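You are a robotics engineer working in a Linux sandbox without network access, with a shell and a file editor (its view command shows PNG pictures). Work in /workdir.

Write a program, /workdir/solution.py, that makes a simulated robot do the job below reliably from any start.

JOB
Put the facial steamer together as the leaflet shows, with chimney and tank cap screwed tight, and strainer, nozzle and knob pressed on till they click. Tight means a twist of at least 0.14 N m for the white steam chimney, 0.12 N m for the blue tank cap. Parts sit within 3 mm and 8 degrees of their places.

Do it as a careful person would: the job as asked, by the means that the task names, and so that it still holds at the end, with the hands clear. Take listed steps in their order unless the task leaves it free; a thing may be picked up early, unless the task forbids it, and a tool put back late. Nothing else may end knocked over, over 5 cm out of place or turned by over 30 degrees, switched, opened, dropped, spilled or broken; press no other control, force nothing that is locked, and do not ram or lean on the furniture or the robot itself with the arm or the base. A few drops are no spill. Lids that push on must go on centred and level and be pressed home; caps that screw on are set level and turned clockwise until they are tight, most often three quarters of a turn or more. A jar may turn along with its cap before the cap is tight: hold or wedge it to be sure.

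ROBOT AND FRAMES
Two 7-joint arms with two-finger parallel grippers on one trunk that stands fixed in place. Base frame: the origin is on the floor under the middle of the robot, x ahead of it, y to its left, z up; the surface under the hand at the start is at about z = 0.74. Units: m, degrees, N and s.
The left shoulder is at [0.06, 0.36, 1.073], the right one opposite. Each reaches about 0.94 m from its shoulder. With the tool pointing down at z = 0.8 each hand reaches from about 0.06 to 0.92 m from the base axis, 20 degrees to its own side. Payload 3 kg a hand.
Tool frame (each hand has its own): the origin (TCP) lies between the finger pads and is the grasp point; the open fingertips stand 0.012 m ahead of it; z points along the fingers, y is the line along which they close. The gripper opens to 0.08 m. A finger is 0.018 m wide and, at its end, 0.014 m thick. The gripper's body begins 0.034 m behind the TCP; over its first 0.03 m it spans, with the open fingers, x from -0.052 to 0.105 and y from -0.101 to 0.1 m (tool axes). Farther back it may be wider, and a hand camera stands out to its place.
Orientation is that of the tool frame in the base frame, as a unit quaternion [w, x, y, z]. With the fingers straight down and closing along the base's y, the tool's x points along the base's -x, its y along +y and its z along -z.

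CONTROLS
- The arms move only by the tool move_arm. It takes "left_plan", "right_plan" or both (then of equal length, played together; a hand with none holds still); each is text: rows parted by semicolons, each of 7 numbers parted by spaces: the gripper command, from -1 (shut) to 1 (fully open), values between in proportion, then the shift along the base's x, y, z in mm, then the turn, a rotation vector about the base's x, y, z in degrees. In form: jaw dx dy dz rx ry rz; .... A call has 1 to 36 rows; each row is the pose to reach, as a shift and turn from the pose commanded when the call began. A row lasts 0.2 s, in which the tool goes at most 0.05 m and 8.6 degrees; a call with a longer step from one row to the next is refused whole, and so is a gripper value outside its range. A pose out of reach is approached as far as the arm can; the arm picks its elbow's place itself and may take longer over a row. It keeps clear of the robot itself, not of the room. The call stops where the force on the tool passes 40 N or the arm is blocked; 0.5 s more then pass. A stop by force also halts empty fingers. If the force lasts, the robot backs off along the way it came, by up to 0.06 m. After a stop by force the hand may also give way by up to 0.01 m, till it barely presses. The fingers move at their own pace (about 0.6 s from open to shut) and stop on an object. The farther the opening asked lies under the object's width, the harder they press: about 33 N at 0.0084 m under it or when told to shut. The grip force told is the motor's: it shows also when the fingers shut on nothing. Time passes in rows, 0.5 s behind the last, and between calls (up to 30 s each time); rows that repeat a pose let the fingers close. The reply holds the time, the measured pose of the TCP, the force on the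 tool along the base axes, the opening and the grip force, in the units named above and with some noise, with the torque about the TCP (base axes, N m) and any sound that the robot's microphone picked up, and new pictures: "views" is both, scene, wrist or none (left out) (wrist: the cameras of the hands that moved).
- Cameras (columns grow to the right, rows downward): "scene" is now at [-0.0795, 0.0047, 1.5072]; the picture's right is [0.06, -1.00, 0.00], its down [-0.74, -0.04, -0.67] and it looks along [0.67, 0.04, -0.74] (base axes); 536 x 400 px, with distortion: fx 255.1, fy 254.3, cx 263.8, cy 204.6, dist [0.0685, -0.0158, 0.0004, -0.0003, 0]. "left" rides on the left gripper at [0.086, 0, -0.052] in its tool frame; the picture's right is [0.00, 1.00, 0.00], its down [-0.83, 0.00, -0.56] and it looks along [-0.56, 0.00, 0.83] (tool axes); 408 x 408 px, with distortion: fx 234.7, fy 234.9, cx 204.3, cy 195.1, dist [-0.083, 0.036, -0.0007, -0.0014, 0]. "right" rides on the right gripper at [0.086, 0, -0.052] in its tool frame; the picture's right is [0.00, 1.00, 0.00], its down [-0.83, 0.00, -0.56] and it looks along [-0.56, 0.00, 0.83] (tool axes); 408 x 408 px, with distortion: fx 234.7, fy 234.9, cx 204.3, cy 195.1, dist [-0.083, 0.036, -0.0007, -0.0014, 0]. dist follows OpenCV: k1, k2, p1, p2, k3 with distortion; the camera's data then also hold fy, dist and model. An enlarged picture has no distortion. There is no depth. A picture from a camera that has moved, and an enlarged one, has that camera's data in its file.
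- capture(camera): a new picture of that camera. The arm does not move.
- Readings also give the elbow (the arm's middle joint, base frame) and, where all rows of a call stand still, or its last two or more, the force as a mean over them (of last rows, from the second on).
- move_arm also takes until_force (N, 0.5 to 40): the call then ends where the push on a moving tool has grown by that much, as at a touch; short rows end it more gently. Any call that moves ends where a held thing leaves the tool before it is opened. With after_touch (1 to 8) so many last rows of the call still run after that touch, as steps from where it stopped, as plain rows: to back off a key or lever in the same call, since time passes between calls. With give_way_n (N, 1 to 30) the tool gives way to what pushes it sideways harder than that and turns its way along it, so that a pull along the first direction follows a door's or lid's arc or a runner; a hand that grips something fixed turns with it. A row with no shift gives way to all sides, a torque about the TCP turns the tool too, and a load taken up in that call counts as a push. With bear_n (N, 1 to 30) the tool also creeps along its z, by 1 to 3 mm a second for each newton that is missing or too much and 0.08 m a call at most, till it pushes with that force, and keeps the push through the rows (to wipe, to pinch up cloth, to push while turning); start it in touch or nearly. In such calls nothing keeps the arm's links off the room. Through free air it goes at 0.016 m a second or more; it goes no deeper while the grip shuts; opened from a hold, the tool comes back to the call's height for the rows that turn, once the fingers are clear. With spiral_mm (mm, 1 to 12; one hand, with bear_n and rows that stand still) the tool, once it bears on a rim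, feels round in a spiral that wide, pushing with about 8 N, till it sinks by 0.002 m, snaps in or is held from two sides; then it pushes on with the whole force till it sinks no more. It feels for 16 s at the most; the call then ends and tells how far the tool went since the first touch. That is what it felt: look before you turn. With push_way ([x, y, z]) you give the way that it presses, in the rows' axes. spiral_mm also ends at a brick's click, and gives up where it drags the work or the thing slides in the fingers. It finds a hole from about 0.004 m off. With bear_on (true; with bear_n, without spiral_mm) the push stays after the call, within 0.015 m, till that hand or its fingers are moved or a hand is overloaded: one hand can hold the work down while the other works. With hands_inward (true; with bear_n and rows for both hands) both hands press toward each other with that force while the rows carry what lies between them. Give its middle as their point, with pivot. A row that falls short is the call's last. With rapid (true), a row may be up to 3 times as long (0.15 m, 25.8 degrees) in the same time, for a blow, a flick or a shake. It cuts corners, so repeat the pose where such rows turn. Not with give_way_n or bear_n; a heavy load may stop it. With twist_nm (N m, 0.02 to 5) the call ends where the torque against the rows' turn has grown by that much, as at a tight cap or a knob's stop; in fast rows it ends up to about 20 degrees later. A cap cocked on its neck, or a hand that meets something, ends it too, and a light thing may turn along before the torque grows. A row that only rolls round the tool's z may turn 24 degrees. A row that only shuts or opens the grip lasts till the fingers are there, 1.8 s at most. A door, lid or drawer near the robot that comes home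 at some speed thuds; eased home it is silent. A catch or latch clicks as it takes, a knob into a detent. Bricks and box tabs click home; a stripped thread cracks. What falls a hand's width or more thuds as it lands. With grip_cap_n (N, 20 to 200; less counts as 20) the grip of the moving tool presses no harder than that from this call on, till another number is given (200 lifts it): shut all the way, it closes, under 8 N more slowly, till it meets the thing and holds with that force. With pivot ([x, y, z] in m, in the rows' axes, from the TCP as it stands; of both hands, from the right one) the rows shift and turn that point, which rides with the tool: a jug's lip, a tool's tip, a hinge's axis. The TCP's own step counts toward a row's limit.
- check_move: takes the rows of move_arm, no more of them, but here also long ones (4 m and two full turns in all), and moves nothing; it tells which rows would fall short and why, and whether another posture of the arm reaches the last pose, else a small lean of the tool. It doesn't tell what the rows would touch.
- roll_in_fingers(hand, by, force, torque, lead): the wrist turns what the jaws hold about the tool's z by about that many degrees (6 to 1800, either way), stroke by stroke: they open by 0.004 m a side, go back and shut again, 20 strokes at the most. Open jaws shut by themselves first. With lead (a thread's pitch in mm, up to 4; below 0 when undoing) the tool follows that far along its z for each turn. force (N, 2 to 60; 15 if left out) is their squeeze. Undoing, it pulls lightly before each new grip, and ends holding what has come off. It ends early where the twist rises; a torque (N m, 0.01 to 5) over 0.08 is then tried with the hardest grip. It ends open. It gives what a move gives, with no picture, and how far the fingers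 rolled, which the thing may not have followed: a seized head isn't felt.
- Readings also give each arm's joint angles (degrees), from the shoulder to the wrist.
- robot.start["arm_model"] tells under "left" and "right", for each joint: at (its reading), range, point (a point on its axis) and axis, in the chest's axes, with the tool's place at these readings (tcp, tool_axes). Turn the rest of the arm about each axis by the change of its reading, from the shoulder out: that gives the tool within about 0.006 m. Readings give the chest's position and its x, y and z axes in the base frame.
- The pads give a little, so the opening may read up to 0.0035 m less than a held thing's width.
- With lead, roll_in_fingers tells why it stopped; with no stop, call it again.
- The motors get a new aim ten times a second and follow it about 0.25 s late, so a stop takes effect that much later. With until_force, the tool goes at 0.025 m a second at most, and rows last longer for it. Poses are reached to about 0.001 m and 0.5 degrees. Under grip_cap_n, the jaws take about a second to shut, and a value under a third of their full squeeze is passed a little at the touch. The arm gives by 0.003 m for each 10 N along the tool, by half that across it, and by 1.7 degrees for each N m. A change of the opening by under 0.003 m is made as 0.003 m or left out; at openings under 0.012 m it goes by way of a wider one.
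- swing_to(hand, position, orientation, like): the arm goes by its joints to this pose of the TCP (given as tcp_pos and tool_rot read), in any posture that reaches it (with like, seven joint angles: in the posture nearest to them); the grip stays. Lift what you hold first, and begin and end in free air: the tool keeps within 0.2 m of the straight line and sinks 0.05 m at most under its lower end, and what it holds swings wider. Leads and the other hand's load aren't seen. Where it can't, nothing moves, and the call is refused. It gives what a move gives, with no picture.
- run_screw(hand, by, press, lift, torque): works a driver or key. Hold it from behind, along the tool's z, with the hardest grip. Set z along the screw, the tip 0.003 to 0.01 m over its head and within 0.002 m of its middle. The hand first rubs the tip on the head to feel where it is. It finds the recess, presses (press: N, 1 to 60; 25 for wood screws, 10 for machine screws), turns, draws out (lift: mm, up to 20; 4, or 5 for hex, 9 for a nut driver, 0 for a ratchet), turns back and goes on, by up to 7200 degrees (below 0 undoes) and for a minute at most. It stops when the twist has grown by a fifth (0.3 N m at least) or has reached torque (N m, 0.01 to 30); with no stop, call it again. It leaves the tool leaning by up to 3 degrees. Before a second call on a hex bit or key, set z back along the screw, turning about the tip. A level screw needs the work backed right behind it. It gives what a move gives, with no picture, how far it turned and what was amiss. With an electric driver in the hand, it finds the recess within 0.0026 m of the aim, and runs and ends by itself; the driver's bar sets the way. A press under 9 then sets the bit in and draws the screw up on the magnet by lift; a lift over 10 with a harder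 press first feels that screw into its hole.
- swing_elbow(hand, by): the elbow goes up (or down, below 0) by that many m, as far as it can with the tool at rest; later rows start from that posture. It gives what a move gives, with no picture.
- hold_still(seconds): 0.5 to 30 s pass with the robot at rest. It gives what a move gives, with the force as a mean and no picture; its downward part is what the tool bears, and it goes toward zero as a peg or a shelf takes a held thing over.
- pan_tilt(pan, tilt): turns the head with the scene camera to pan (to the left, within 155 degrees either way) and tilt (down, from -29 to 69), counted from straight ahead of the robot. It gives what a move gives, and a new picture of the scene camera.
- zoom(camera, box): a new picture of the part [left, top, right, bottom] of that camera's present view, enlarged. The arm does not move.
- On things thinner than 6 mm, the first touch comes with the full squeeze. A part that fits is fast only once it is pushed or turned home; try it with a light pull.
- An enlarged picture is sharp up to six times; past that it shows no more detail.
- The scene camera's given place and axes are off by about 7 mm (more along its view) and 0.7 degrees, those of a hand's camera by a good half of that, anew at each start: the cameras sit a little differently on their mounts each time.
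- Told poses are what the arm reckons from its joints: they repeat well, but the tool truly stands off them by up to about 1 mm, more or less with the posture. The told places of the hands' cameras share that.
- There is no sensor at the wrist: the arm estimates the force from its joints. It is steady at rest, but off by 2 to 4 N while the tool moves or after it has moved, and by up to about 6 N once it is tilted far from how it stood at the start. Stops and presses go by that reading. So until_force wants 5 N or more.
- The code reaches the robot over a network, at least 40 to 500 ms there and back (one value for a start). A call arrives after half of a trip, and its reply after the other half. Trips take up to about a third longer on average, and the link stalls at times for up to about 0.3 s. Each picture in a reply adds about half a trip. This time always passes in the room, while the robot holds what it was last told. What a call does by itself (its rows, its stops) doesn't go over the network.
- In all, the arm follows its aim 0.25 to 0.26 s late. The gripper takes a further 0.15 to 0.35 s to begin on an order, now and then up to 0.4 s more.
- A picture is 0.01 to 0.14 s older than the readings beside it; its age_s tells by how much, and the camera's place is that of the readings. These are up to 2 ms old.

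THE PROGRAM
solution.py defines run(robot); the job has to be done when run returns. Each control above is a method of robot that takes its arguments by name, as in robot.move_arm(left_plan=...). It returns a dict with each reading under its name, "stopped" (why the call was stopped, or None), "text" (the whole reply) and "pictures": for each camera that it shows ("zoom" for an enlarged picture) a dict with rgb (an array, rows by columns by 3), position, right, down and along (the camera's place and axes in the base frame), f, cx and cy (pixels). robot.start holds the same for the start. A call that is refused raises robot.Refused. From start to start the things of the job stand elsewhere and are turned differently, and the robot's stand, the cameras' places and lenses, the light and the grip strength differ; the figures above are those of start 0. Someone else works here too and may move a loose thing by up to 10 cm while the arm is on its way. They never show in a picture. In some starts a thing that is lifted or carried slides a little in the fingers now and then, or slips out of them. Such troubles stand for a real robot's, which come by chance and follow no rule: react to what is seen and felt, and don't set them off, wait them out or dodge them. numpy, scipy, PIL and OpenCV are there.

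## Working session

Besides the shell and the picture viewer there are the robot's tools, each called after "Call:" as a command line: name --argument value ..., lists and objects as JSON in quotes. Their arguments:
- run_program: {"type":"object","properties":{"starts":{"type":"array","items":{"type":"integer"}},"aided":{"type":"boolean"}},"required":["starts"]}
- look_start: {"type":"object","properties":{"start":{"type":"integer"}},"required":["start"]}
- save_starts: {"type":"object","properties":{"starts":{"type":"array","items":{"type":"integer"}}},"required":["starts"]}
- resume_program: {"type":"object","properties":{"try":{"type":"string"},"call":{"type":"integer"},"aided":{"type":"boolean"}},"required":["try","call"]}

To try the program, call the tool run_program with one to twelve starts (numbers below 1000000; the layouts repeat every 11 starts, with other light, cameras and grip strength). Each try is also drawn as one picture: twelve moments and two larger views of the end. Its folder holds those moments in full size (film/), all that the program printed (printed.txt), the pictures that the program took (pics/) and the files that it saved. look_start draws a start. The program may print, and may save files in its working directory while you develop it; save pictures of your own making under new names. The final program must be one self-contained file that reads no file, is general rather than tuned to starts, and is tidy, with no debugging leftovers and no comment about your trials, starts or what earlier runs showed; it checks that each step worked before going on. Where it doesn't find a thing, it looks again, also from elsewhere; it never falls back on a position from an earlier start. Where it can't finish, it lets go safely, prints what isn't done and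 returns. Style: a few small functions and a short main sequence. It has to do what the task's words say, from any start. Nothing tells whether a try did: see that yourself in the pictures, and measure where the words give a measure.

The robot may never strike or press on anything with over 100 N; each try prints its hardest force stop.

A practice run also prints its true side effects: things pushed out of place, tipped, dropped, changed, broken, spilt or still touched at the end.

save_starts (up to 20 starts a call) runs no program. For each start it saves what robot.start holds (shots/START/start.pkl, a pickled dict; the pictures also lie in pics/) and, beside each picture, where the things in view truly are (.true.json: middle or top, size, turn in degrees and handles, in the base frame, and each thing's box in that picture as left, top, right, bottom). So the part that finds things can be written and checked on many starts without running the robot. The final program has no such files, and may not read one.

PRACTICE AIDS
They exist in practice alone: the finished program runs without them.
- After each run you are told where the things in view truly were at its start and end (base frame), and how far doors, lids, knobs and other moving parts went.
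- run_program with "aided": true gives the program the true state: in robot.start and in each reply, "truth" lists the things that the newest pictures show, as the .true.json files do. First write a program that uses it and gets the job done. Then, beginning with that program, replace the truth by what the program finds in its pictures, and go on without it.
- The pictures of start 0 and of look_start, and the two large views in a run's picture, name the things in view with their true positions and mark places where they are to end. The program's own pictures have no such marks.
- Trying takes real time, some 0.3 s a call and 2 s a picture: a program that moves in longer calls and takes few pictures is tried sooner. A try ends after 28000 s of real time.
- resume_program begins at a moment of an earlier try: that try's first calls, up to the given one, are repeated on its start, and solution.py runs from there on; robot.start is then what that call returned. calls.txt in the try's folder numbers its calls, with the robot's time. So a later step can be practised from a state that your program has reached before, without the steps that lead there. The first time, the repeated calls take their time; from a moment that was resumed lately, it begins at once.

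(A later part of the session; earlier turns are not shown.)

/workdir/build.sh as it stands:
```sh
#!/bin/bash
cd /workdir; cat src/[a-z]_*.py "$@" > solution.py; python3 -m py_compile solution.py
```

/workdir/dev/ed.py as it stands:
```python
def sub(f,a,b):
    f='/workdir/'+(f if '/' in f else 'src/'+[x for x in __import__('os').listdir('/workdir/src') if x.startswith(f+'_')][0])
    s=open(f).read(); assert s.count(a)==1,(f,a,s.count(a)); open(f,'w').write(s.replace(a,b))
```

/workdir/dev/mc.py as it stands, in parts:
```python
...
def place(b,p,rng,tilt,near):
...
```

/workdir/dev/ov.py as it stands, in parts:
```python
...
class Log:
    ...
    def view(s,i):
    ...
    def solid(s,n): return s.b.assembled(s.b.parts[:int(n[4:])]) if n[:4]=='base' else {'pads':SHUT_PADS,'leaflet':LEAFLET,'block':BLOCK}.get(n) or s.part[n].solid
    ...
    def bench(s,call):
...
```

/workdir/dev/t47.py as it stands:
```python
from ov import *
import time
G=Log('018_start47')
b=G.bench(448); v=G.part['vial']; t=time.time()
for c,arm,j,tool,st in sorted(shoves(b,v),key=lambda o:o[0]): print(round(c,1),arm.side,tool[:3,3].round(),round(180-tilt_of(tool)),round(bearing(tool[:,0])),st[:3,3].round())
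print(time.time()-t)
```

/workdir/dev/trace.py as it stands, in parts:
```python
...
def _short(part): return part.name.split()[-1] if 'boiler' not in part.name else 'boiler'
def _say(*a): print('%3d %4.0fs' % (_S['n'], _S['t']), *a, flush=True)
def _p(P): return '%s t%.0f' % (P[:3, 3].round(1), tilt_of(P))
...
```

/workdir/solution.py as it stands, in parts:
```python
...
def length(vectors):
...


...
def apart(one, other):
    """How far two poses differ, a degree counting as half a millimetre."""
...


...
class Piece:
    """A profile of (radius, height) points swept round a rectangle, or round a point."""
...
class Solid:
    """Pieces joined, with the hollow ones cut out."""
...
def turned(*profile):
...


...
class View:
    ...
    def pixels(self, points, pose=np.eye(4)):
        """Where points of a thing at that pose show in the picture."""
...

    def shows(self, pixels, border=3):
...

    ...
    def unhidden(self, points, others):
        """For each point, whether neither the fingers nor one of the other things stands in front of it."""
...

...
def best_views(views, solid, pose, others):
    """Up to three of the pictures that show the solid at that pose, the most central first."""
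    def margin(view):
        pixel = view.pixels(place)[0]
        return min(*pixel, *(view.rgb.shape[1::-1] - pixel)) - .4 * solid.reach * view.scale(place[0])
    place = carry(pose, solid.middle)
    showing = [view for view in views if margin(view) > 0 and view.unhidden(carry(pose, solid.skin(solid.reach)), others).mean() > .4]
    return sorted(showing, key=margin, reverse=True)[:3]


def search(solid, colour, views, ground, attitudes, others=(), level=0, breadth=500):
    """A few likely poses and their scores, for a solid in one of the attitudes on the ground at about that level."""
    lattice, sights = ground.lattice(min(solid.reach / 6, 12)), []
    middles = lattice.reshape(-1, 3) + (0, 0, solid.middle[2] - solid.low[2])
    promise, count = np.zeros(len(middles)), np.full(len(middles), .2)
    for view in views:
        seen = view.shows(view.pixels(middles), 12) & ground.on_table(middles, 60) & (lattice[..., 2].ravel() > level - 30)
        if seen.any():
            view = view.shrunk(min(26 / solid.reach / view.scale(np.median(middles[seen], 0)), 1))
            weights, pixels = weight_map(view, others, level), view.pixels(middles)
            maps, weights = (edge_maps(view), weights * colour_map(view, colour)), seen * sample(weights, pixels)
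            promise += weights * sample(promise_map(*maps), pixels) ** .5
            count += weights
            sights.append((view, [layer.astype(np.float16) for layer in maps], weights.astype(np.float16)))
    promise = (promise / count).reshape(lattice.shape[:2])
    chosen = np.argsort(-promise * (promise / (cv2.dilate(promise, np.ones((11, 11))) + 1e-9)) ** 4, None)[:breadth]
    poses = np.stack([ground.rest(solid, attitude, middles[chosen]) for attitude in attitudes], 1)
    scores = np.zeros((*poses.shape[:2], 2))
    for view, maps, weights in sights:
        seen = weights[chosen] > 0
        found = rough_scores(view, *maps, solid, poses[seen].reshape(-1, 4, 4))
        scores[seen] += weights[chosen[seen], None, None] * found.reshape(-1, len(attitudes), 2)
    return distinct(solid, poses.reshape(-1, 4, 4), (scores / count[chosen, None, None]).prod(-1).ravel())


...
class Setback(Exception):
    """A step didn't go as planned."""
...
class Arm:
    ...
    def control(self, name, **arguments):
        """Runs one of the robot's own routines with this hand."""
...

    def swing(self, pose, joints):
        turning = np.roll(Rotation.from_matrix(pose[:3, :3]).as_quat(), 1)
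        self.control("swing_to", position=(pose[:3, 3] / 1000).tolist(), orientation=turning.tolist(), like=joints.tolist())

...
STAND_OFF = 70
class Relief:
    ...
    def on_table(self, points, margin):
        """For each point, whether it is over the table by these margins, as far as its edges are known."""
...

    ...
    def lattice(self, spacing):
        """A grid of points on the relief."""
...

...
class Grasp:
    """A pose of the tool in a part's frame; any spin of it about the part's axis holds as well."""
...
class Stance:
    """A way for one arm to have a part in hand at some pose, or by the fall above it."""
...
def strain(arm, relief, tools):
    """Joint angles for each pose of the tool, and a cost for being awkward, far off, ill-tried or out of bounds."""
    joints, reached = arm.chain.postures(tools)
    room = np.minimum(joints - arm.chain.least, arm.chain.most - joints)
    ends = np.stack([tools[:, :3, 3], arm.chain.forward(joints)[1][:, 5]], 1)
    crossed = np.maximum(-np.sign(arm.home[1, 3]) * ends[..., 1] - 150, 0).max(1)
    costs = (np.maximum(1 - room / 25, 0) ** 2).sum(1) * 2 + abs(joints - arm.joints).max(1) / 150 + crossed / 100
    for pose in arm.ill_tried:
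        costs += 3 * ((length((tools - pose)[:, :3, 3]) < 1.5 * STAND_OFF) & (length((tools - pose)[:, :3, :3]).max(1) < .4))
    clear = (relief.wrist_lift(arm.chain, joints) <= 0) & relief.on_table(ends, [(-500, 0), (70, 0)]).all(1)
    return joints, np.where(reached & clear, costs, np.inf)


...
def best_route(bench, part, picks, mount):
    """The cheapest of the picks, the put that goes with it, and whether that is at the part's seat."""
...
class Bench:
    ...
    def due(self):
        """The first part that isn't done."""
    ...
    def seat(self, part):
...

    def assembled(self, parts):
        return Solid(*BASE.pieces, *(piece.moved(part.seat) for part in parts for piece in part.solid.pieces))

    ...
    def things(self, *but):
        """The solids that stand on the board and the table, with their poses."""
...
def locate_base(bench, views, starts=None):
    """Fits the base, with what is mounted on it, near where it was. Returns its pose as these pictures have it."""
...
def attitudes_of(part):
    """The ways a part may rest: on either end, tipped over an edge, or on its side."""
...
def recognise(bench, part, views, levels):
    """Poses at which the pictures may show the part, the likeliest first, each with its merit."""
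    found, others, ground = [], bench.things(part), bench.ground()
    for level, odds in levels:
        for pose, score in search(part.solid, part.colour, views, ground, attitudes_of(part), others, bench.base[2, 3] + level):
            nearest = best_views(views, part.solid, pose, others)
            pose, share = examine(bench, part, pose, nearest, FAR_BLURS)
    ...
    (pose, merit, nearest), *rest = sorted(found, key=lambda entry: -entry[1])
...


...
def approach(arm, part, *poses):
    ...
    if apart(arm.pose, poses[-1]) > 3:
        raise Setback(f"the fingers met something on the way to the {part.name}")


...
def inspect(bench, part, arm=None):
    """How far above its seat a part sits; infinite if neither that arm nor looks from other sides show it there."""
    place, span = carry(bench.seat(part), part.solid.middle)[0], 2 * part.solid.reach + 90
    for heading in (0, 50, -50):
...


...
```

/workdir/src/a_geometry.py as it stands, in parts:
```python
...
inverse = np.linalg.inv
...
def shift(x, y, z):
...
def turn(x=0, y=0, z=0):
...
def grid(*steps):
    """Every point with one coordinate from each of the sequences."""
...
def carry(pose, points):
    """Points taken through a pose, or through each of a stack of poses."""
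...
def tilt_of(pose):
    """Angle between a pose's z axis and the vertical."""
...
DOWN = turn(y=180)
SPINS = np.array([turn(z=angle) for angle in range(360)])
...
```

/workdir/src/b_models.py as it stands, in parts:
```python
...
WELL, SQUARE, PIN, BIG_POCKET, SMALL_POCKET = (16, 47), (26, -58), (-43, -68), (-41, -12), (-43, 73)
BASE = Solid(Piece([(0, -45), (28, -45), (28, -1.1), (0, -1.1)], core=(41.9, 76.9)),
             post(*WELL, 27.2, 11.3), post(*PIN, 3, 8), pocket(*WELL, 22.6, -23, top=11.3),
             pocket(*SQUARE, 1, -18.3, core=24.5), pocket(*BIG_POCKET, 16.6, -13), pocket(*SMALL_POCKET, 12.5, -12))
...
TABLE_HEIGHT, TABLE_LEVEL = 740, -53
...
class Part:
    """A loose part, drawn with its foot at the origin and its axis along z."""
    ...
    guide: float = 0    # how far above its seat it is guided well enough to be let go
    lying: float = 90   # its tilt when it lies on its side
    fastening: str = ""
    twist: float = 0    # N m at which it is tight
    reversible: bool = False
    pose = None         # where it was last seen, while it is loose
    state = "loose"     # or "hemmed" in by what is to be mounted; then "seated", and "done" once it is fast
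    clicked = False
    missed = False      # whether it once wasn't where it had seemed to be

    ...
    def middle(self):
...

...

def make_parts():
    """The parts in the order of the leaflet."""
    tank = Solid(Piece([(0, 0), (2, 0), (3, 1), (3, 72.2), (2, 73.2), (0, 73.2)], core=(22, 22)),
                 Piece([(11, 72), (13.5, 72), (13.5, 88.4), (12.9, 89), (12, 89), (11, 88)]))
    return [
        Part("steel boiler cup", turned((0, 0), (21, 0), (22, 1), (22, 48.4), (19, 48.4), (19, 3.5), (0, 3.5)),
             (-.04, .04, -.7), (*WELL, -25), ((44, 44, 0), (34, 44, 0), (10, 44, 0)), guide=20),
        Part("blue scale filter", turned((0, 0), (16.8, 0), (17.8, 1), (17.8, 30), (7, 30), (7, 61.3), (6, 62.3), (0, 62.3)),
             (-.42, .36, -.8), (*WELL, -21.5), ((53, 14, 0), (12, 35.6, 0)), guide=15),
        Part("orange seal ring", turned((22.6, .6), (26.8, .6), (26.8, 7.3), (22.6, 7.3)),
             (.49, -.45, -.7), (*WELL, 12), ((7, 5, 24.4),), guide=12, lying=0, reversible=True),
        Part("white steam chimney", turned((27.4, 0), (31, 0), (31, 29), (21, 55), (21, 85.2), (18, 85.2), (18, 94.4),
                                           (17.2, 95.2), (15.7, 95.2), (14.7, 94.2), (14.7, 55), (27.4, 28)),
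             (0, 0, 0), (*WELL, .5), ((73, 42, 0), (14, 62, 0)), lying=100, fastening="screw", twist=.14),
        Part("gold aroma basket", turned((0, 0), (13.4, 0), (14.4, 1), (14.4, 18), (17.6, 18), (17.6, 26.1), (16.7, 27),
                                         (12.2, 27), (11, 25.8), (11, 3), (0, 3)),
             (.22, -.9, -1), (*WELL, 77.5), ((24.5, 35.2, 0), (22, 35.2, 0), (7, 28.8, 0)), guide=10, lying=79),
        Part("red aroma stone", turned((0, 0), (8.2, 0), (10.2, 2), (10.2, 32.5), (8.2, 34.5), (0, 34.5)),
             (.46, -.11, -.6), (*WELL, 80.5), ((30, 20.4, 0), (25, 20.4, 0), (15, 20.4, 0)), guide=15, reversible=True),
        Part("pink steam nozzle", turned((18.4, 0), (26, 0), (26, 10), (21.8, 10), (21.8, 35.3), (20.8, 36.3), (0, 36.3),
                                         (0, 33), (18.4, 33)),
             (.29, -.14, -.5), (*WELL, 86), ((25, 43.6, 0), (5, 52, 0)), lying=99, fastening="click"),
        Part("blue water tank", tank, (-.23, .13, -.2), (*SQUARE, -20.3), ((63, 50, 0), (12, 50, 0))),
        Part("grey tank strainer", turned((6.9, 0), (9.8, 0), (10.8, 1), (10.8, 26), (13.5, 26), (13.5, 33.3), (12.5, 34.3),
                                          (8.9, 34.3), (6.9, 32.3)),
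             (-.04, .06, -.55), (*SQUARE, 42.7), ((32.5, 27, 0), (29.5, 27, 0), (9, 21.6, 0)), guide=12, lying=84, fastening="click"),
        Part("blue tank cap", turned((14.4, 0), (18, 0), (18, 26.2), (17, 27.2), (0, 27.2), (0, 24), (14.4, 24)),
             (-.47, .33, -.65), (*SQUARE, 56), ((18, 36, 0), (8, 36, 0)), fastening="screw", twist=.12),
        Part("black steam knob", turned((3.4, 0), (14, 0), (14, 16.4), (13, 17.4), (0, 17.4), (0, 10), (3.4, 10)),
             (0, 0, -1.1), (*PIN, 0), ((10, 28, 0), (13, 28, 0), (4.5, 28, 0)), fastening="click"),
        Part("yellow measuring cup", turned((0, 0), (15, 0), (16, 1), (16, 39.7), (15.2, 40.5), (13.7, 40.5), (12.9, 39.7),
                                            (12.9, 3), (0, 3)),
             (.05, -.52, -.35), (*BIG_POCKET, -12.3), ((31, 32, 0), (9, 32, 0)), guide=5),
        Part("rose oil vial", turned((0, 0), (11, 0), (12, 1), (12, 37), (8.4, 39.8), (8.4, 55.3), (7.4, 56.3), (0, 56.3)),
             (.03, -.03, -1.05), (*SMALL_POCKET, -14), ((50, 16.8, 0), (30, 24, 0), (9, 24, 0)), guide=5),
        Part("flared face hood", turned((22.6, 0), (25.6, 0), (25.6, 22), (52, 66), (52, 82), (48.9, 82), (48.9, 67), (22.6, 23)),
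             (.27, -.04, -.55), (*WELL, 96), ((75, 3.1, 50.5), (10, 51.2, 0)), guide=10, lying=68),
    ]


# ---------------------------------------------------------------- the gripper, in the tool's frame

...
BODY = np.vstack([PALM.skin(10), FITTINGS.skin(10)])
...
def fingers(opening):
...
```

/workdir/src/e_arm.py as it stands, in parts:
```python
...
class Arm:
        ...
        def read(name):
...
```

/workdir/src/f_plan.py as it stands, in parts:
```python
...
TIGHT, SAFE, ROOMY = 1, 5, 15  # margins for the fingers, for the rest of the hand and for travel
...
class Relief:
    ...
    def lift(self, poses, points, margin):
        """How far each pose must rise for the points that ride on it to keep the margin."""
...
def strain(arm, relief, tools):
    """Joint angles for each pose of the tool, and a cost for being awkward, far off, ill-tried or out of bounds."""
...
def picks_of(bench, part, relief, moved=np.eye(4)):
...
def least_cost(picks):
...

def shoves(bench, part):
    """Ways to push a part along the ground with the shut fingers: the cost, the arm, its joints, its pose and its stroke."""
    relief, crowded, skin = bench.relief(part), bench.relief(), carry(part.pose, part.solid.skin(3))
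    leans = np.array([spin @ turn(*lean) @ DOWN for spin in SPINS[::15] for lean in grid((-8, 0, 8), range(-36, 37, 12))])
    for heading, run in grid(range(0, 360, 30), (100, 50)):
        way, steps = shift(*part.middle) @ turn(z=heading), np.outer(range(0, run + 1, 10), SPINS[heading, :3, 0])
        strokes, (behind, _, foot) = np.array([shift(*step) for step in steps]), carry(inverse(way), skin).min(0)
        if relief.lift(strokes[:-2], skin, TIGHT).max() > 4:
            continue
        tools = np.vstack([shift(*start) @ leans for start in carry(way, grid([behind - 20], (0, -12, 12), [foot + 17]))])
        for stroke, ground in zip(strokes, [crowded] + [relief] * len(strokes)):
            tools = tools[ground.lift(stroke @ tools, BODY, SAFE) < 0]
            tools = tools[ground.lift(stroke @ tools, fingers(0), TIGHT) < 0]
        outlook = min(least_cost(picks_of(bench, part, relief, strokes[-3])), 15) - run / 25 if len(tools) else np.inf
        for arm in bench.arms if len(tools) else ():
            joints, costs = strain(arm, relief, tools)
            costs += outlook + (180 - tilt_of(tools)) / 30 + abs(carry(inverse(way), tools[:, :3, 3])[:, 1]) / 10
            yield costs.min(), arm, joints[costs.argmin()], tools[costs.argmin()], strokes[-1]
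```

```bash
cd /workdir/dev && python3 - <<'E'
from ed import sub
s=open('/workdir/src/f_plan.py').read()
s=s[:s.index('def shoves(')]+'''def shoves(bench, part):
    """Ways to push a part along the ground with the shut fingers: the cost, the arm, its joints, its pose and its stroke."""
    relief, crowded, skin = bench.relief(part), bench.relief(), carry(part.pose, part.solid.skin(3))
    leans = np.vstack([SPINS[::10] @ turn(*lean) @ DOWN for lean in grid(range(-18, 19, 6), range(-50, 51, 10))])
    height = skin[:, 2].min() + 13 + min(np.ptp(skin[:, 2]) / 2.5, 10)
    for heading, run in grid(range(0, 360, 30), (100, 60, 40)):
        way = shift(*part.middle[:2], height) @ turn(z=heading)
        strokes = np.array([shift(*way[:3, 0] * step) for step in range(0, run + 1, 10)])
        if relief.lift(strokes[:-2], skin, TIGHT).max() > 4:
            continue
        behind = carry(inverse(way), skin)[:, 0].min() - 18
        tools = np.vstack([shift(*start) @ leans for start in carry(way, grid([behind], (0, -10, 10), [0]))])
        for stroke, ground in zip(strokes, [crowded] + [relief] * len(strokes)):
            for points, margin in ((fingers(0), TIGHT), (BODY, SAFE)):
                tools = tools[ground.lift(stroke @ tools, points, margin) < 0]
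        if len(tools):
            tools = tools[np.argsort(-tilt_of(tools))[:400]]
            outlook = min(least_cost(picks_of(bench, part, relief, strokes[-3])), 15) - run / 10
            for arm in bench.arms:
                joints, costs = strain(arm, relief, tools)
                costs += outlook + (180 - tilt_of(tools)) / 30 + abs(carry(inverse(way), tools[:, :3, 3])[:, 1]) / 10
                yield costs.min(), arm, joints[costs.argmin()], tools[costs.argmin()], strokes[-1]
'''
open('/workdir/src/f_plan.py','w').write(s)
E
cd .. && ./build.sh && cd dev && python3 t47.py
```

```text
-3.3 right [760. -36. 769.] 10 0 [  -0. -100.    0.]
0.6 right [760. -36. 769.] 10 0 [ -0. -60.   0.]
2.7 right [760. -36. 769.] 10 0 [ -0. -40.   0.]
6.8 right [ 760. -127.  769.] 10 0 [  0. 100.   0.]
10.8 right [ 760. -127.  769.] 10 0 [ 0. 60.  0.]
12.5 right [ 770. -127.  769.] 0 -140 [ 0. 40.  0.]
inf left [ 760. -127.  769.] 10 0 [  0. 100.   0.]
inf left [ 760. -127.  769.] 10 0 [ 0. 60.  0.]
inf left [ 770. -127.  769.] 0 -140 [ 0. 40.  0.]
inf left [778. -50. 769.] 10 150 [-20. -35.   0.]
inf right [778. -50. 769.] 10 150 [-20. -35.   0.]
inf left [760. -36. 769.] 10 0 [  -0. -100.    0.]
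inf left [760. -36. 769.] 10 0 [ -0. -60.   0.]
inf left [760. -36. 769.] 10 0 [ -0. -40.   0.]
20.22297477722168
```

```bash
cd /workdir && cat >> dev/trace.py <<'E'
_shove = shove
def shove(bench, part):
    _say('SHOVE', _short(part), _p(part.pose)); _shove(bench, part); _say('     shoved', [_p(a.goal) for a in bench.arms])
E
echo '["018_start47", 448]' > dev/resume.json; ./build.sh dev/trace.py
```

```text
(no output)
```

Call:
resume_program --try "018_start47" --call 448

```text
start 47: the program ran to its end; ended at 1791 s after 206 calls; force stops 0; side effects: none; picture: runs/019_start47/film.png
truly, at the start (base frame, m): steel boiler cup middle [0.749, 0.014, 0.772], turned -4.0 degrees; blue scale filter middle [0.499, 0.124, 0.779], turned 96.0 degrees; orange seal ring middle [0.515, 0.241, 0.752], turned -13.0 degrees; gold aroma basket middle [0.595, 0.274, 0.761], turned -113.0 degrees; red aroma stone middle [0.74, 0.175, 0.765], turned -159.0 degrees; flared face hood middle [0.707, 0.324, 0.789], turned -145.0 degrees; blue water tank middle [0.678, -0.463, 0.784], turned -162.0 degrees; yellow measuring cup middle [0.658, -0.357, 0.768], turned -139.0 degrees; rose oil vial middle [0.781, -0.105, 0.776], turned -100.0 degrees; white steam chimney middle [0.867, 0.249, 0.767], turned 33.0 degrees; pink steam nozzle middle [0.644, 0.14, 0.766], turned 139.0 degrees; grey tank strainer middle [0.777, -0.414, 0.761], turned 56.0 degrees; blue tank cap middle [0.482, -0.238, 0.759], turned -59.0 degrees; black steam knob middle [0.445, 0.011, 0.748], turned -59.0 degrees; steamer base middle [0.637, -0.04, 0.776], turned -90.0 degrees; steamer board middle [0.647, -0.04, 0.761], turned -90.0 degrees
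truly, at the end (base frame, m): steel boiler cup middle [0.652, 0.007, 0.792], turned 11.0 degrees; blue scale filter middle [0.651, 0.006, 0.803], turned 56.0 degrees; orange seal ring middle [0.653, 0.008, 0.809], turned 14.0 degrees; gold aroma basket middle [0.653, 0.008, 0.884], turned -159.0 degrees; red aroma stone middle [0.653, 0.008, 0.891], turned -179.0 degrees; flared face hood middle [0.652, 0.007, 0.93], turned -143.0 degrees; blue water tank middle [0.663, -0.097, 0.817], turned -89.0 degrees; yellow measuring cup middle [0.596, -0.052, 0.801], turned 161.0 degrees; rose oil vial middle [0.593, 0.034, 0.807], turned -55.0 degrees; white steam chimney middle [0.652, 0.008, 0.841], turned -115.0 degrees; pink steam nozzle middle [0.652, 0.008, 0.897], turned 124.0 degrees; blue tank cap middle [0.663, -0.097, 0.862], turned 46.0 degrees; black steam knob middle [0.594, -0.107, 0.802], turned -153.0 degrees
Setback: no grasp reaches the rose oil vial
Setback: the fingers met something on the way to the rose oil vial
Setback: no grasp reaches the rose oil vial
The steamer is assembled.
654 1792s END cpu 122 pics 72
```

```bash
cd /workdir; grep -v "fit .* locate_base" runs/019_start47/out.txt | cut -c1-230 | head -50
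```

```text
Setback: no grasp reaches the rose oil vial
448    0s BEARINGS
484 1283s    found vial 15  [757. -81. 761.] t88 0.13 | [864. 145. 767.] t0 0.08 
490 1320s    found vial 2  [770. -94. 760.] t98 0.16 | [759. -83. 770.] t17 0.13 
494 1332s    found vial 2  [879. 146. 768.] t7 0.08 | [945. 170. 768.] t34 0.03 
499 1352s    found vial 2  [ 809. -234.  768.] t16 0.06 | [ 843. -260.  767.] t0 0.04 
504 1369s    found vial 2  [682. -52. 817.] t150 0.07 | [606. -78. 844.] t11 0.07 
510 1400s    found vial 2  [759. -81. 759.] t90 0.26 | [762. -83. 758.] t90 0.13 
510 1400s    stock [636.1 -38.7 792.7] t0 yaw 0.1 [] cpu 39
510 1400s SHOVE vial [ 777.1 -103.1  758.5] t90
Setback: the fingers met something on the way to the rose oil vial
514 1439s BEARINGS
551 1507s    stock [636.1 -38.8 792.8] t0 yaw -0.0 [] cpu 62
551 1507s SHOVE vial [ 774.9 -103.4  759.3] t90
557 1559s      shoved ['[ 320.   468.1 1073.1] t180', '[757.6 -36.6 809.9] t168']
Setback: no grasp reaches the rose oil vial
557 1559s BEARINGS
594 1627s    found vial 15  [ 756. -167.  758.] t90 0.18 | [ 772. -173.  759.] t90 0.09 
599 1654s    found vial 2  [ 757. -168.  759.] t90 0.24 | [ 758. -169.  759.] t90 0.13 
603 1667s    found vial 2  [ 841. -260.  768.] t163 0.03 | [ 955. -283.  766.] t37 0.02 
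607 1678s    found vial 2  [ 757. -168.  758.] t90 0.27 | [ 756. -169.  761.] t84 0.14 
607 1678s    stock [636.1 -38.7 792.8] t0 yaw 0.1 [] cpu 107
607 1678s PICK vial [ 783.3 -179.6  757.9] t90 r lean-180 z28 w56 tilt35 gap12 fall0 cost2.3 cpu 111
609 1691s      fit 262 look vial pic 61 0.81 [ 783.8 -180.   758.6] t90 moved 1.0
611 1694s      fit 264 look vial pic 62 0.82 [ 783.2 -180.2  758.9] t90 moved 0.7
614 1700s      width 55.4 held
616 1707s      fit 265 look_in_hand vial pic [63] 0.74 moved [ 0.1 -0.8 -0.8] [-0.1 -0.1 -0.1]
616 1707s      fit 266 look_in_hand vial pic [63] 0.76 moved [ 0.3 -0.9 -1.1] [-1.4 -1.4  0. ]
616 1707s PUT vial spot [459.9  19.9 750.2] t90 r lean-107 z28 w56 tilt15 gap12 fall0 cost0.1 tool [441.6  -0.9 759.6]
617 1709s       move_arm r {'until_force': 8} [441.6  -0.2 759.7] F [-1.3, 1.0, -1.8] T 0.14 w 55.4 j7 52.6 stopped in row 7 (right hand): TOUCH []
620 1714s PICK vial [459.9  19.9 750.2] t90 l lean-48 z52 w17 tilt42 gap12 fall0 cost1.7 cpu 115
623 1727s      fit 270 look vial pic 64 0.84 [458.6  23.4 749.5] t90 moved 3.8
625 1731s      fit 272 look vial pic 65 0.82 [458.   22.9 750. ] t90 moved 0.9
628 1736s      width 15.8 held
630 1742s      fit 273 look_in_hand vial pic [66] 0.73 moved [ 0.6 -2.4 -2.5] [-0.6 -0.4 -0. ]
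630 1742s      fit 274 look_in_hand vial pic [66] 0.74 moved [ 0.7 -2.8 -2.6] [-0.9 -0.4 -0. ]
630 1742s PUT vial seat [593.4  32.3 780.5] t1 l lean-47 z55 w17 tilt47 gap12 fall0 cost0.9 tool [592.7  36.  835.1]
631 1745s       move_arm l {'until_force': 8} [593.2  35.8 834.8] F [1.1, 0.4, 0.6] T 0.22 w 15.8 j7 -81.7 stopped in row 10 (left hand): TOUCH []
635 1750s      fit 277 inspect vial pic [67] 0.81 moved [-0.2 -0.2 -1. ] [0.2 0.4 0. ]
635 1750s SEATED vial height -1.0
635 1750s PICK hood [707.  323.6 747. ] t0 l lean-0 z78 w3 tilt0 gap12 fall0 cost0.4 cpu 119
637 1758s      fit 281 look hood pic 68 0.84 [707.6 323.3 747.4] t0 moved 0.8
639 1761s      fit 283 look hood pic 69 0.85 [707.8 323.5 747.5] t0 moved 0.3
642 1766s      width 3.3 held
644 1770s      fit 284 look_in_hand hood pic [70] 0.80 moved [ 1.9  0.1 -0.5] [0.  0.2 0.1]
644 1770s PUT hood seat [652.6   7.5 888.8] t0 l lean-0 z78 w3 tilt0 gap12 fall0 cost0.0 tool [664.1  56.  967.3]
645 1774s       move_arm l {'until_force': 8} [664.6  56.7 966.6] F [0.6, -0.1, 0.4] T 0.08 w 3.3 j7 16.6 stopped in row 15 (left hand): TOUCH []
649 1778s      fit 287 inspect hood pic [71] 0.83 moved [ 0.1 -0.9 -0.2] [-0.1 -0.   0. ]
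649 1778s SEATED hood height -0.2
The steamer is assembled.
```

```bash
cd /workdir && ./build.sh && (python3 -m pyflakes solution.py 2>&1 | head); awk 'length>120{print FILENAME":"FNR": "length}' src/*.py | tr '\n' ' '; echo; python3 - <<'E'
import ast,re,collections
s=open('/workdir/solution.py').read(); t=ast.parse(s)
names=set()
for n in ast.walk(t):
    if isinstance(n,(ast.FunctionDef,ast.ClassDef)): names.add(n.name)
    if isinstance(n,ast.Name) and isinstance(n.ctx,ast.Store): names.add(n.id)
    if isinstance(n,ast.Attribute) and isinstance(n.ctx,ast.Store): names.add(n.attr)
    if isinstance(n,ast.alias): names.add(n.asname or n.name)
print([n for n in names if len(re.findall(r'\b'+n+r'\b',s))<2])
print(sorted(((n.end_lineno-n.lineno+1,n.name) for n in ast.walk(t) if isinstance(n,ast.FunctionDef)),reverse=True)[:14])
E
awk 'length>120' src/*.py
```

```text
python3.13: No module named pyflakes
src/b_models.py:63: 125 src/b_models.py:75: 121 src/b_models.py:79: 124 src/b_models.py:81: 134 src/b_models.py:86: 123 src/b_models.py:89: 123 src/b_models.py:91: 130 src/d_search.py:76: 134 src/d_search.py:86: 123 src/e_arm.py:86: 124 src/f_plan.py:6: 123 src/f_plan.py:139: 125 src/f_plan.py:251: 125 src/h_travel.py:12: 124 src/h_travel.py:17: 133 src/i_find.py:6: 123 src/i_find.py:55: 124 src/i_find.py:61: 121 src/i_find.py:107: 128 src/j_handle.py:41: 123 src/j_handle.py:56: 121 src/j_handle.py:146: 129 src/j_handle.py:212: 126 
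[]
[(38, 'make_parts'), (29, 'fit'), (23, 'search'), (23, 'pick'), (22, 'shoves'), (22, 'free_tools'), (21, 'travel'), (21, 'screw'), (21, 'run'), (21, 'advance'), (19, 'destinations'), (18, 'hover'), (18, 'grasps_of'), (17, 'take_stock')]
        Part("blue scale filter", turned((0, 0), (16.8, 0), (17.8, 1), (17.8, 30), (7, 30), (7, 61.3), (6, 62.3), (0, 62.3)),
        Part("pink steam nozzle", turned((18.4, 0), (26, 0), (26, 10), (21.8, 10), (21.8, 35.3), (20.8, 36.3), (0, 36.3),
        Part("grey tank strainer", turned((6.9, 0), (9.8, 0), (10.8, 1), (10.8, 26), (13.5, 26), (13.5, 33.3), (12.5, 34.3),
             (-.04, .06, -.55), (*SQUARE, 42.7), ((32.5, 27, 0), (29.5, 27, 0), (9, 21.6, 0)), guide=12, lying=84, fastening="click"),
        Part("yellow measuring cup", turned((0, 0), (15, 0), (16, 1), (16, 39.7), (15.2, 40.5), (13.7, 40.5), (12.9, 39.7),
        Part("rose oil vial", turned((0, 0), (11, 0), (12, 1), (12, 37), (8.4, 39.8), (8.4, 55.3), (7.4, 56.3), (0, 56.3)),
        Part("flared face hood", turned((22.6, 0), (25.6, 0), (25.6, 22), (52, 66), (52, 82), (48.9, 82), (48.9, 67), (22.6, 23)),
    showing = [view for view in views if margin(view) > 0 and view.unhidden(carry(pose, solid.skin(solid.reach)), others).mean() > .4]
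        seen = view.shows(view.pixels(middles), 12) & ground.on_table(middles, 60) & (lattice[..., 2].ravel() > level - 30)
        self.control("swing_to", position=(pose[:3, 3] / 1000).tolist(), orientation=turning.tolist(), like=joints.tolist())
GAPS, GAP_COSTS = np.array([-2, 4, 8, 12]), np.array([3, 1, .3, 0])  # room for a finger to open; at the first it may brush
        costs += 3 * ((length((tools - pose)[:, :3, 3]) < 1.5 * STAND_OFF) & (length((tools - pose)[:, :3, :3]).max(1) < .4))
    """Ways to push a part along the ground with the shut fingers: the cost, the arm, its joints, its pose and its stroke."""
    line = np.linspace(arm.joints, joints, 2 * int(max(apart(arm.pose, goal) / 42, abs(joints - arm.joints).max() / 8)) + 3)
    poses[:, 2, 3] = np.maximum(poses[:, 2, 3], np.minimum(np.maximum.accumulate(needed), np.maximum.accumulate(needed[::-1])[::-1]))
LEVELS = (TABLE_LEVEL, 1), (0, .7)  # where a part may lie, on the table or on the base, and what a sighting there is worth
    places = [(x * way, y, TABLE_LEVEL) for y, way in zip(range(-440, 441, 220), (1, -1, 1, -1, 1)) for x in (-190, 0, 190)]
        locate_base(bench, views, [pose for pose, _ in search(BASE, (0, 0, 0), views, ground, SPINS[::8], breadth=2000)])
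        for pose, score in search(part.solid, part.colour, views, ground, attitudes_of(part), others, bench.base[2, 3] + level):
    starts = [arm.pose @ shift(0, 0, slide) @ turn(y=lean) @ inside for lean, slide in grid((0, -15, 15, -30, 30), (0, 6))]
        route = best_route(bench, part, {(arm, arm.grasp): Stance(arm, arm.grasp, arm.pose, 0, 0, 0, arm.joints)}, mount)
    tips = [Grasp(shift(0, 0, part.solid.high[2] + 5) @ DOWN @ turn(y=lean) @ shift(0, 0, -7), 0) for lean in range(-60, 61, 12)]
    if due.state != "seated" and (due.pose is None or length((due.pose - bench.seat(due))[:3] @ (*due.solid.middle, 1)) < 15):
```

```bash
cd /workdir/dev && python3 - <<'E'
from ed import sub
s=open('/workdir/src/b_models.py').read()
a,b=s.index('def make_parts():'),s.index('# ---------------------------------------------------------------- the gripper')
s=s[:a]+'''def make_parts():
    """The parts in the order of the leaflet."""
    return [
        Part("steel boiler cup",
             turned((0, 0), (21, 0), (22, 1), (22, 48.4), (19, 48.4), (19, 3.5), (0, 3.5)),
             (-.04, .04, -.7), (*WELL, -25), ((44, 44, 0), (34, 44, 0), (10, 44, 0)), guide=20),
        Part("blue scale filter",
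             turned((0, 0), (16.8, 0), (17.8, 1), (17.8, 30), (7, 30), (7, 61.3), (6, 62.3), (0, 62.3)),
             (-.42, .36, -.8), (*WELL, -21.5), ((53, 14, 0), (12, 35.6, 0)), guide=15),
        Part("orange seal ring",
             turned((22.6, .6), (26.8, .6), (26.8, 7.3), (22.6, 7.3)),
             (.49, -.45, -.7), (*WELL, 12), ((7, 5, 24.4),), guide=12, lying=0, reversible=True),
        Part("white steam chimney",
             turned((27.4, 0), (31, 0), (31, 29), (21, 55), (21, 85.2), (18, 85.2), (18, 94.4), (17.2, 95.2),
                    (15.7, 95.2), (14.7, 94.2), (14.7, 55), (27.4, 28)),
             (0, 0, 0), (*WELL, .5), ((73, 42, 0), (14, 62, 0)), lying=100, fastening="screw", twist=.14),
        Part("gold aroma basket",
             turned((0, 0), (13.4, 0), (14.4, 1), (14.4, 18), (17.6, 18), (17.6, 26.1), (16.7, 27), (12.2, 27),
                    (11, 25.8), (11, 3), (0, 3)),
             (.22, -.9, -1), (*WELL, 77.5), ((24.5, 35.2, 0), (22, 35.2, 0), (7, 28.8, 0)), guide=10, lying=79),
        Part("red aroma stone",
             turned((0, 0), (8.2, 0), (10.2, 2), (10.2, 32.5), (8.2, 34.5), (0, 34.5)),
             (.46, -.11, -.6), (*WELL, 80.5), ((30, 20.4, 0), (25, 20.4, 0), (15, 20.4, 0)), guide=15, reversible=True),
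        Part("pink steam nozzle",
             turned((18.4, 0), (26, 0), (26, 10), (21.8, 10), (21.8, 35.3), (20.8, 36.3), (0, 36.3), (0, 33),
                    (18.4, 33)),
             (.29, -.14, -.5), (*WELL, 86), ((25, 43.6, 0), (5, 52, 0)), lying=99, fastening="click"),
        Part("blue water tank",
             Solid(Piece([(0, 0), (2, 0), (3, 1), (3, 72.2), (2, 73.2), (0, 73.2)], core=(22, 22)),
                   Piece([(11, 72), (13.5, 72), (13.5, 88.4), (12.9, 89), (12, 89), (11, 88)])),
             (-.23, .13, -.2), (*SQUARE, -20.3), ((63, 50, 0), (12, 50, 0))),
        Part("grey tank strainer",
             turned((6.9, 0), (9.8, 0), (10.8, 1), (10.8, 26), (13.5, 26), (13.5, 33.3), (12.5, 34.3), (8.9, 34.3),
                    (6.9, 32.3)),
             (-.04, .06, -.55), (*SQUARE, 42.7), ((32.5, 27, 0), (29.5, 27, 0), (9, 21.6, 0)), guide=12, lying=84,
             fastening="click"),
        Part("blue tank cap",
             turned((14.4, 0), (18, 0), (18, 26.2), (17, 27.2), (0, 27.2), (0, 24), (14.4, 24)),
             (-.47, .33, -.65), (*SQUARE, 56), ((18, 36, 0), (8, 36, 0)), fastening="screw", twist=.12),
        Part("black steam knob",
             turned((3.4, 0), (14, 0), (14, 16.4), (13, 17.4), (0, 17.4), (0, 10), (3.4, 10)),
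             (0, 0, -1.1), (*PIN, 0), ((10, 28, 0), (13, 28, 0), (4.5, 28, 0)), fastening="click"),
        Part("yellow measuring cup",
             turned((0, 0), (15, 0), (16, 1), (16, 39.7), (15.2, 40.5), (13.7, 40.5), (12.9, 39.7), (12.9, 3), (0, 3)),
             (.05, -.52, -.35), (*BIG_POCKET, -12.3), ((31, 32, 0), (9, 32, 0)), guide=5),
        Part("rose oil vial",
             turned((0, 0), (11, 0), (12, 1), (12, 37), (8.4, 39.8), (8.4, 55.3), (7.4, 56.3), (0, 56.3)),
             (.03, -.03, -1.05), (*SMALL_POCKET, -14), ((50, 16.8, 0), (30, 24, 0), (9, 24, 0)), guide=5),
        Part("flared face hood",
             turned((22.6, 0), (25.6, 0), (25.6, 22), (52, 66), (52, 82), (48.9, 82), (48.9, 67), (22.6, 23)),
             (.27, -.04, -.55), (*WELL, 96), ((75, 3.1, 50.5), (10, 51.2, 0)), guide=10, lying=68),
    ]


'''+s[b:]
open('/workdir/src/b_models.py','w').write(s)
sub('b','''    lying: float = 90   # its tilt when it lies on its side
    fastening: str = ""
    twist: float = 0    # N m at which it is tight
    reversible: bool = False
    pose = None         # where it was last seen, while it is loose
    state = "loose"     # or "hemmed" in by what is to be mounted; then "seated", and "done" once it is fast
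    clicked = False
''','''    lying: float = 90   # its tilt when it lies on its side
    fastening: str = ""
    twist: float = 0    # N m at which it is tight
    reversible: bool = False
    pose = None         # where it was last seen, until it is done
    state = "loose"     # "hemmed" if it has to make way for earlier parts; then "seated", and "done" once it is fast
    clicked = False
''')
sub('d','''    place = carry(pose, solid.middle)
    showing = [view for view in views if margin(view) > 0 and view.unhidden(carry(pose, solid.skin(solid.reach)), others).mean() > .4]
''','''    place, skin = carry(pose, solid.middle), carry(pose, solid.skin(solid.reach))
    showing = [view for view in views if margin(view) > 0 and view.unhidden(skin, others).mean() > .4]
''')
sub('d','''    promise, count = np.zeros(len(middles)), np.full(len(middles), .2)
''','''    allowed = ground.on_table(middles, 60) & (lattice[..., 2].ravel() > level - 30)
    promise, count = np.zeros(len(middles)), np.full(len(middles), .2)
''')
sub('d','''view.shows(view.pixels(middles), 12) & ground.on_table(middles, 60) & (lattice[..., 2].ravel() > level - 30)''','''allowed & view.shows(view.pixels(middles), 12)''')
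sub('e','''        turning = np.roll(Rotation.from_matrix(pose[:3, :3]).as_quat(), 1)
        self.control("swing_to", position=(pose[:3, 3] / 1000).tolist(), orientation=turning.tolist(), like=joints.tolist())''',
'''        place, turning = pose[:3, 3] / 1000, np.roll(Rotation.from_matrix(pose[:3, :3]).as_quat(), 1)
        self.control("swing_to", position=place.tolist(), orientation=turning.tolist(), like=joints.tolist())''')
sub('f','''# room for a finger to open; at the first it may brush''','''# room for a finger to open; below 0 it brushes''')
sub('f','''    for pose in arm.ill_tried:
        costs += 3 * ((length((tools - pose)[:, :3, 3]) < 1.5 * STAND_OFF) & (length((tools - pose)[:, :3, :3]).max(1) < .4))
''','''    for off in (tools - pose for pose in arm.ill_tried):
        costs += 3 * ((length(off[:, :3, 3]) < 1.5 * STAND_OFF) & (length(off[:, :3, :3]).max(1) < .4))
''')
sub('f','''    """Ways to push a part along the ground with the shut fingers: the cost, the arm, its joints, its pose and its stroke."""''',
'''    """Ways to push a part along the ground with the shut fingers: cost, arm, joints, the tool's pose and its stroke."""''')
sub('h','''    line = np.linspace(arm.joints, joints, 2 * int(max(apart(arm.pose, goal) / 42, abs(joints - arm.joints).max() / 8)) + 3)
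''','''    rows = int(max(apart(arm.pose, goal) / 42, abs(joints - arm.joints).max() / 8))
    line = np.linspace(arm.joints, joints, 2 * rows + 3)
''')
sub('h','''    poses[:, 2, 3] = np.maximum(poses[:, 2, 3], np.minimum(np.maximum.accumulate(needed), np.maximum.accumulate(needed[::-1])[::-1]))
''','''    arch = np.minimum(np.maximum.accumulate(needed), np.maximum.accumulate(needed[::-1])[::-1])
    poses[:, 2, 3] = np.maximum(poses[:, 2, 3], arch)
''')
sub('i','''# where a part may lie, on the table or on the base, and what a sighting there is worth''','''# of the table and the base's top, and what a sighting there is worth''')
sub('i','''    places = [(x * way, y, TABLE_LEVEL) for y, way in zip(range(-440, 441, 220), (1, -1, 1, -1, 1)) for x in (-190, 0, 190)]
''','''    places = [(190 * ahead * (-1) ** aside, 220 * aside, TABLE_LEVEL) for aside in range(-2, 3) for ahead in (-1, 0, 1)]
''')
sub('i','''        locate_base(bench, views, [pose for pose, _ in search(BASE, (0, 0, 0), views, ground, SPINS[::8], breadth=2000)])
''','''        sightings = search(BASE, (0, 0, 0), views, ground, SPINS[::8], breadth=2000)
        locate_base(bench, views, [pose for pose, _ in sightings])
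''')
sub('i','''    found, others, ground = [], bench.things(part), bench.ground()
''','''    found, others, ground, attitudes = [], bench.things(part), bench.ground(), attitudes_of(part)
''')
sub('i','''ground, attitudes_of(part), others, bench.base''','''ground, attitudes, others, bench.base''')
sub('j','''    starts = [arm.pose @ shift(0, 0, slide) @ turn(y=lean) @ inside for lean, slide in grid((0, -15, 15, -30, 30), (0, 6))]
''','''    slips = grid((0, -15, 15, -30, 30), (0, 6))
    starts = [arm.pose @ shift(0, 0, slide) @ turn(y=lean) @ inside for lean, slide in slips]
''')
sub('j','''        route = best_route(bench, part, {(arm, arm.grasp): Stance(arm, arm.grasp, arm.pose, 0, 0, 0, arm.joints)}, mount)
''','''        held = Stance(arm, arm.grasp, arm.pose, 0, 0, 0, arm.joints)
        route = best_route(bench, part, {(arm, arm.grasp): held}, mount)
''')
sub('j','''    tips = [Grasp(shift(0, 0, part.solid.high[2] + 5) @ DOWN @ turn(y=lean) @ shift(0, 0, -7), 0) for lean in range(-60, 61, 12)]
''','''    top = shift(0, 0, part.solid.high[2] + 5) @ DOWN
    tips = [Grasp(top @ turn(y=lean) @ shift(0, 0, -7), 0) for lean in range(-60, 61, 12)]
''')
sub('j','''    if due.state != "seated" and (due.pose is None or length((due.pose - bench.seat(due))[:3] @ (*due.solid.middle, 1)) < 15):
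''','''    if due.state != "seated" and (due.pose is None or length(due.middle - bench.middle_on_seat(due)) < 15):
''')
sub('j','''    place, span = carry(bench.seat(part), part.solid.middle)[0], 2 * part.solid.reach + 90''','''    place, span = bench.middle_on_seat(part), 2 * part.solid.reach + 90''')
sub('g','''    def assembled(''','''    def middle_on_seat(self, part):
        return carry(self.seat(part), part.solid.middle)[0]

    def assembled(''')
sub('j','''        raise Setback(f"the fingers met something on the way to the {part.name}")''','''        raise Setback(f"the fingers stopped short of the {part.name}")''')
E
cd .. && ./build.sh && awk 'length>120' solution.py; python3 - <<'E'
import importlib.util,glob,numpy as np,sys,types
def mod(d):
    m=types.ModuleType('m'+d[-2:]);sys.modules[m.__name__]=m;exec(''.join(open(f).read() for f in sorted(glob.glob(d+'/[a-z]_*.py'))),m.__dict__);return m
A,B=mod('/workdir/old/src_1520'),mod('/workdir/src')
for p,q in zip(A.make_parts(),B.make_parts()):
    assert all(getattr(p,k)==getattr(q,k) for k in 'name colour seat holds guide lying fastening twist reversible'.split()),p.name
    assert all((x.profile==y.profile).all() and (x.core==y.core).all() for x,y in zip(p.solid.pieces,q.solid.pieces))
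print([(x * way, y) for y, way in zip(range(-440, 441, 220), (1, -1, 1, -1, 1)) for x in (-190, 0, 190)]==[(190 * ahead * (-1) ** aside, 220 * aside) for aside in range(-2, 3) for ahead in (-1, 0, 1)])
E
./build.sh dev/trace.py; cp -r src old/src_1715
```

```text
True
```

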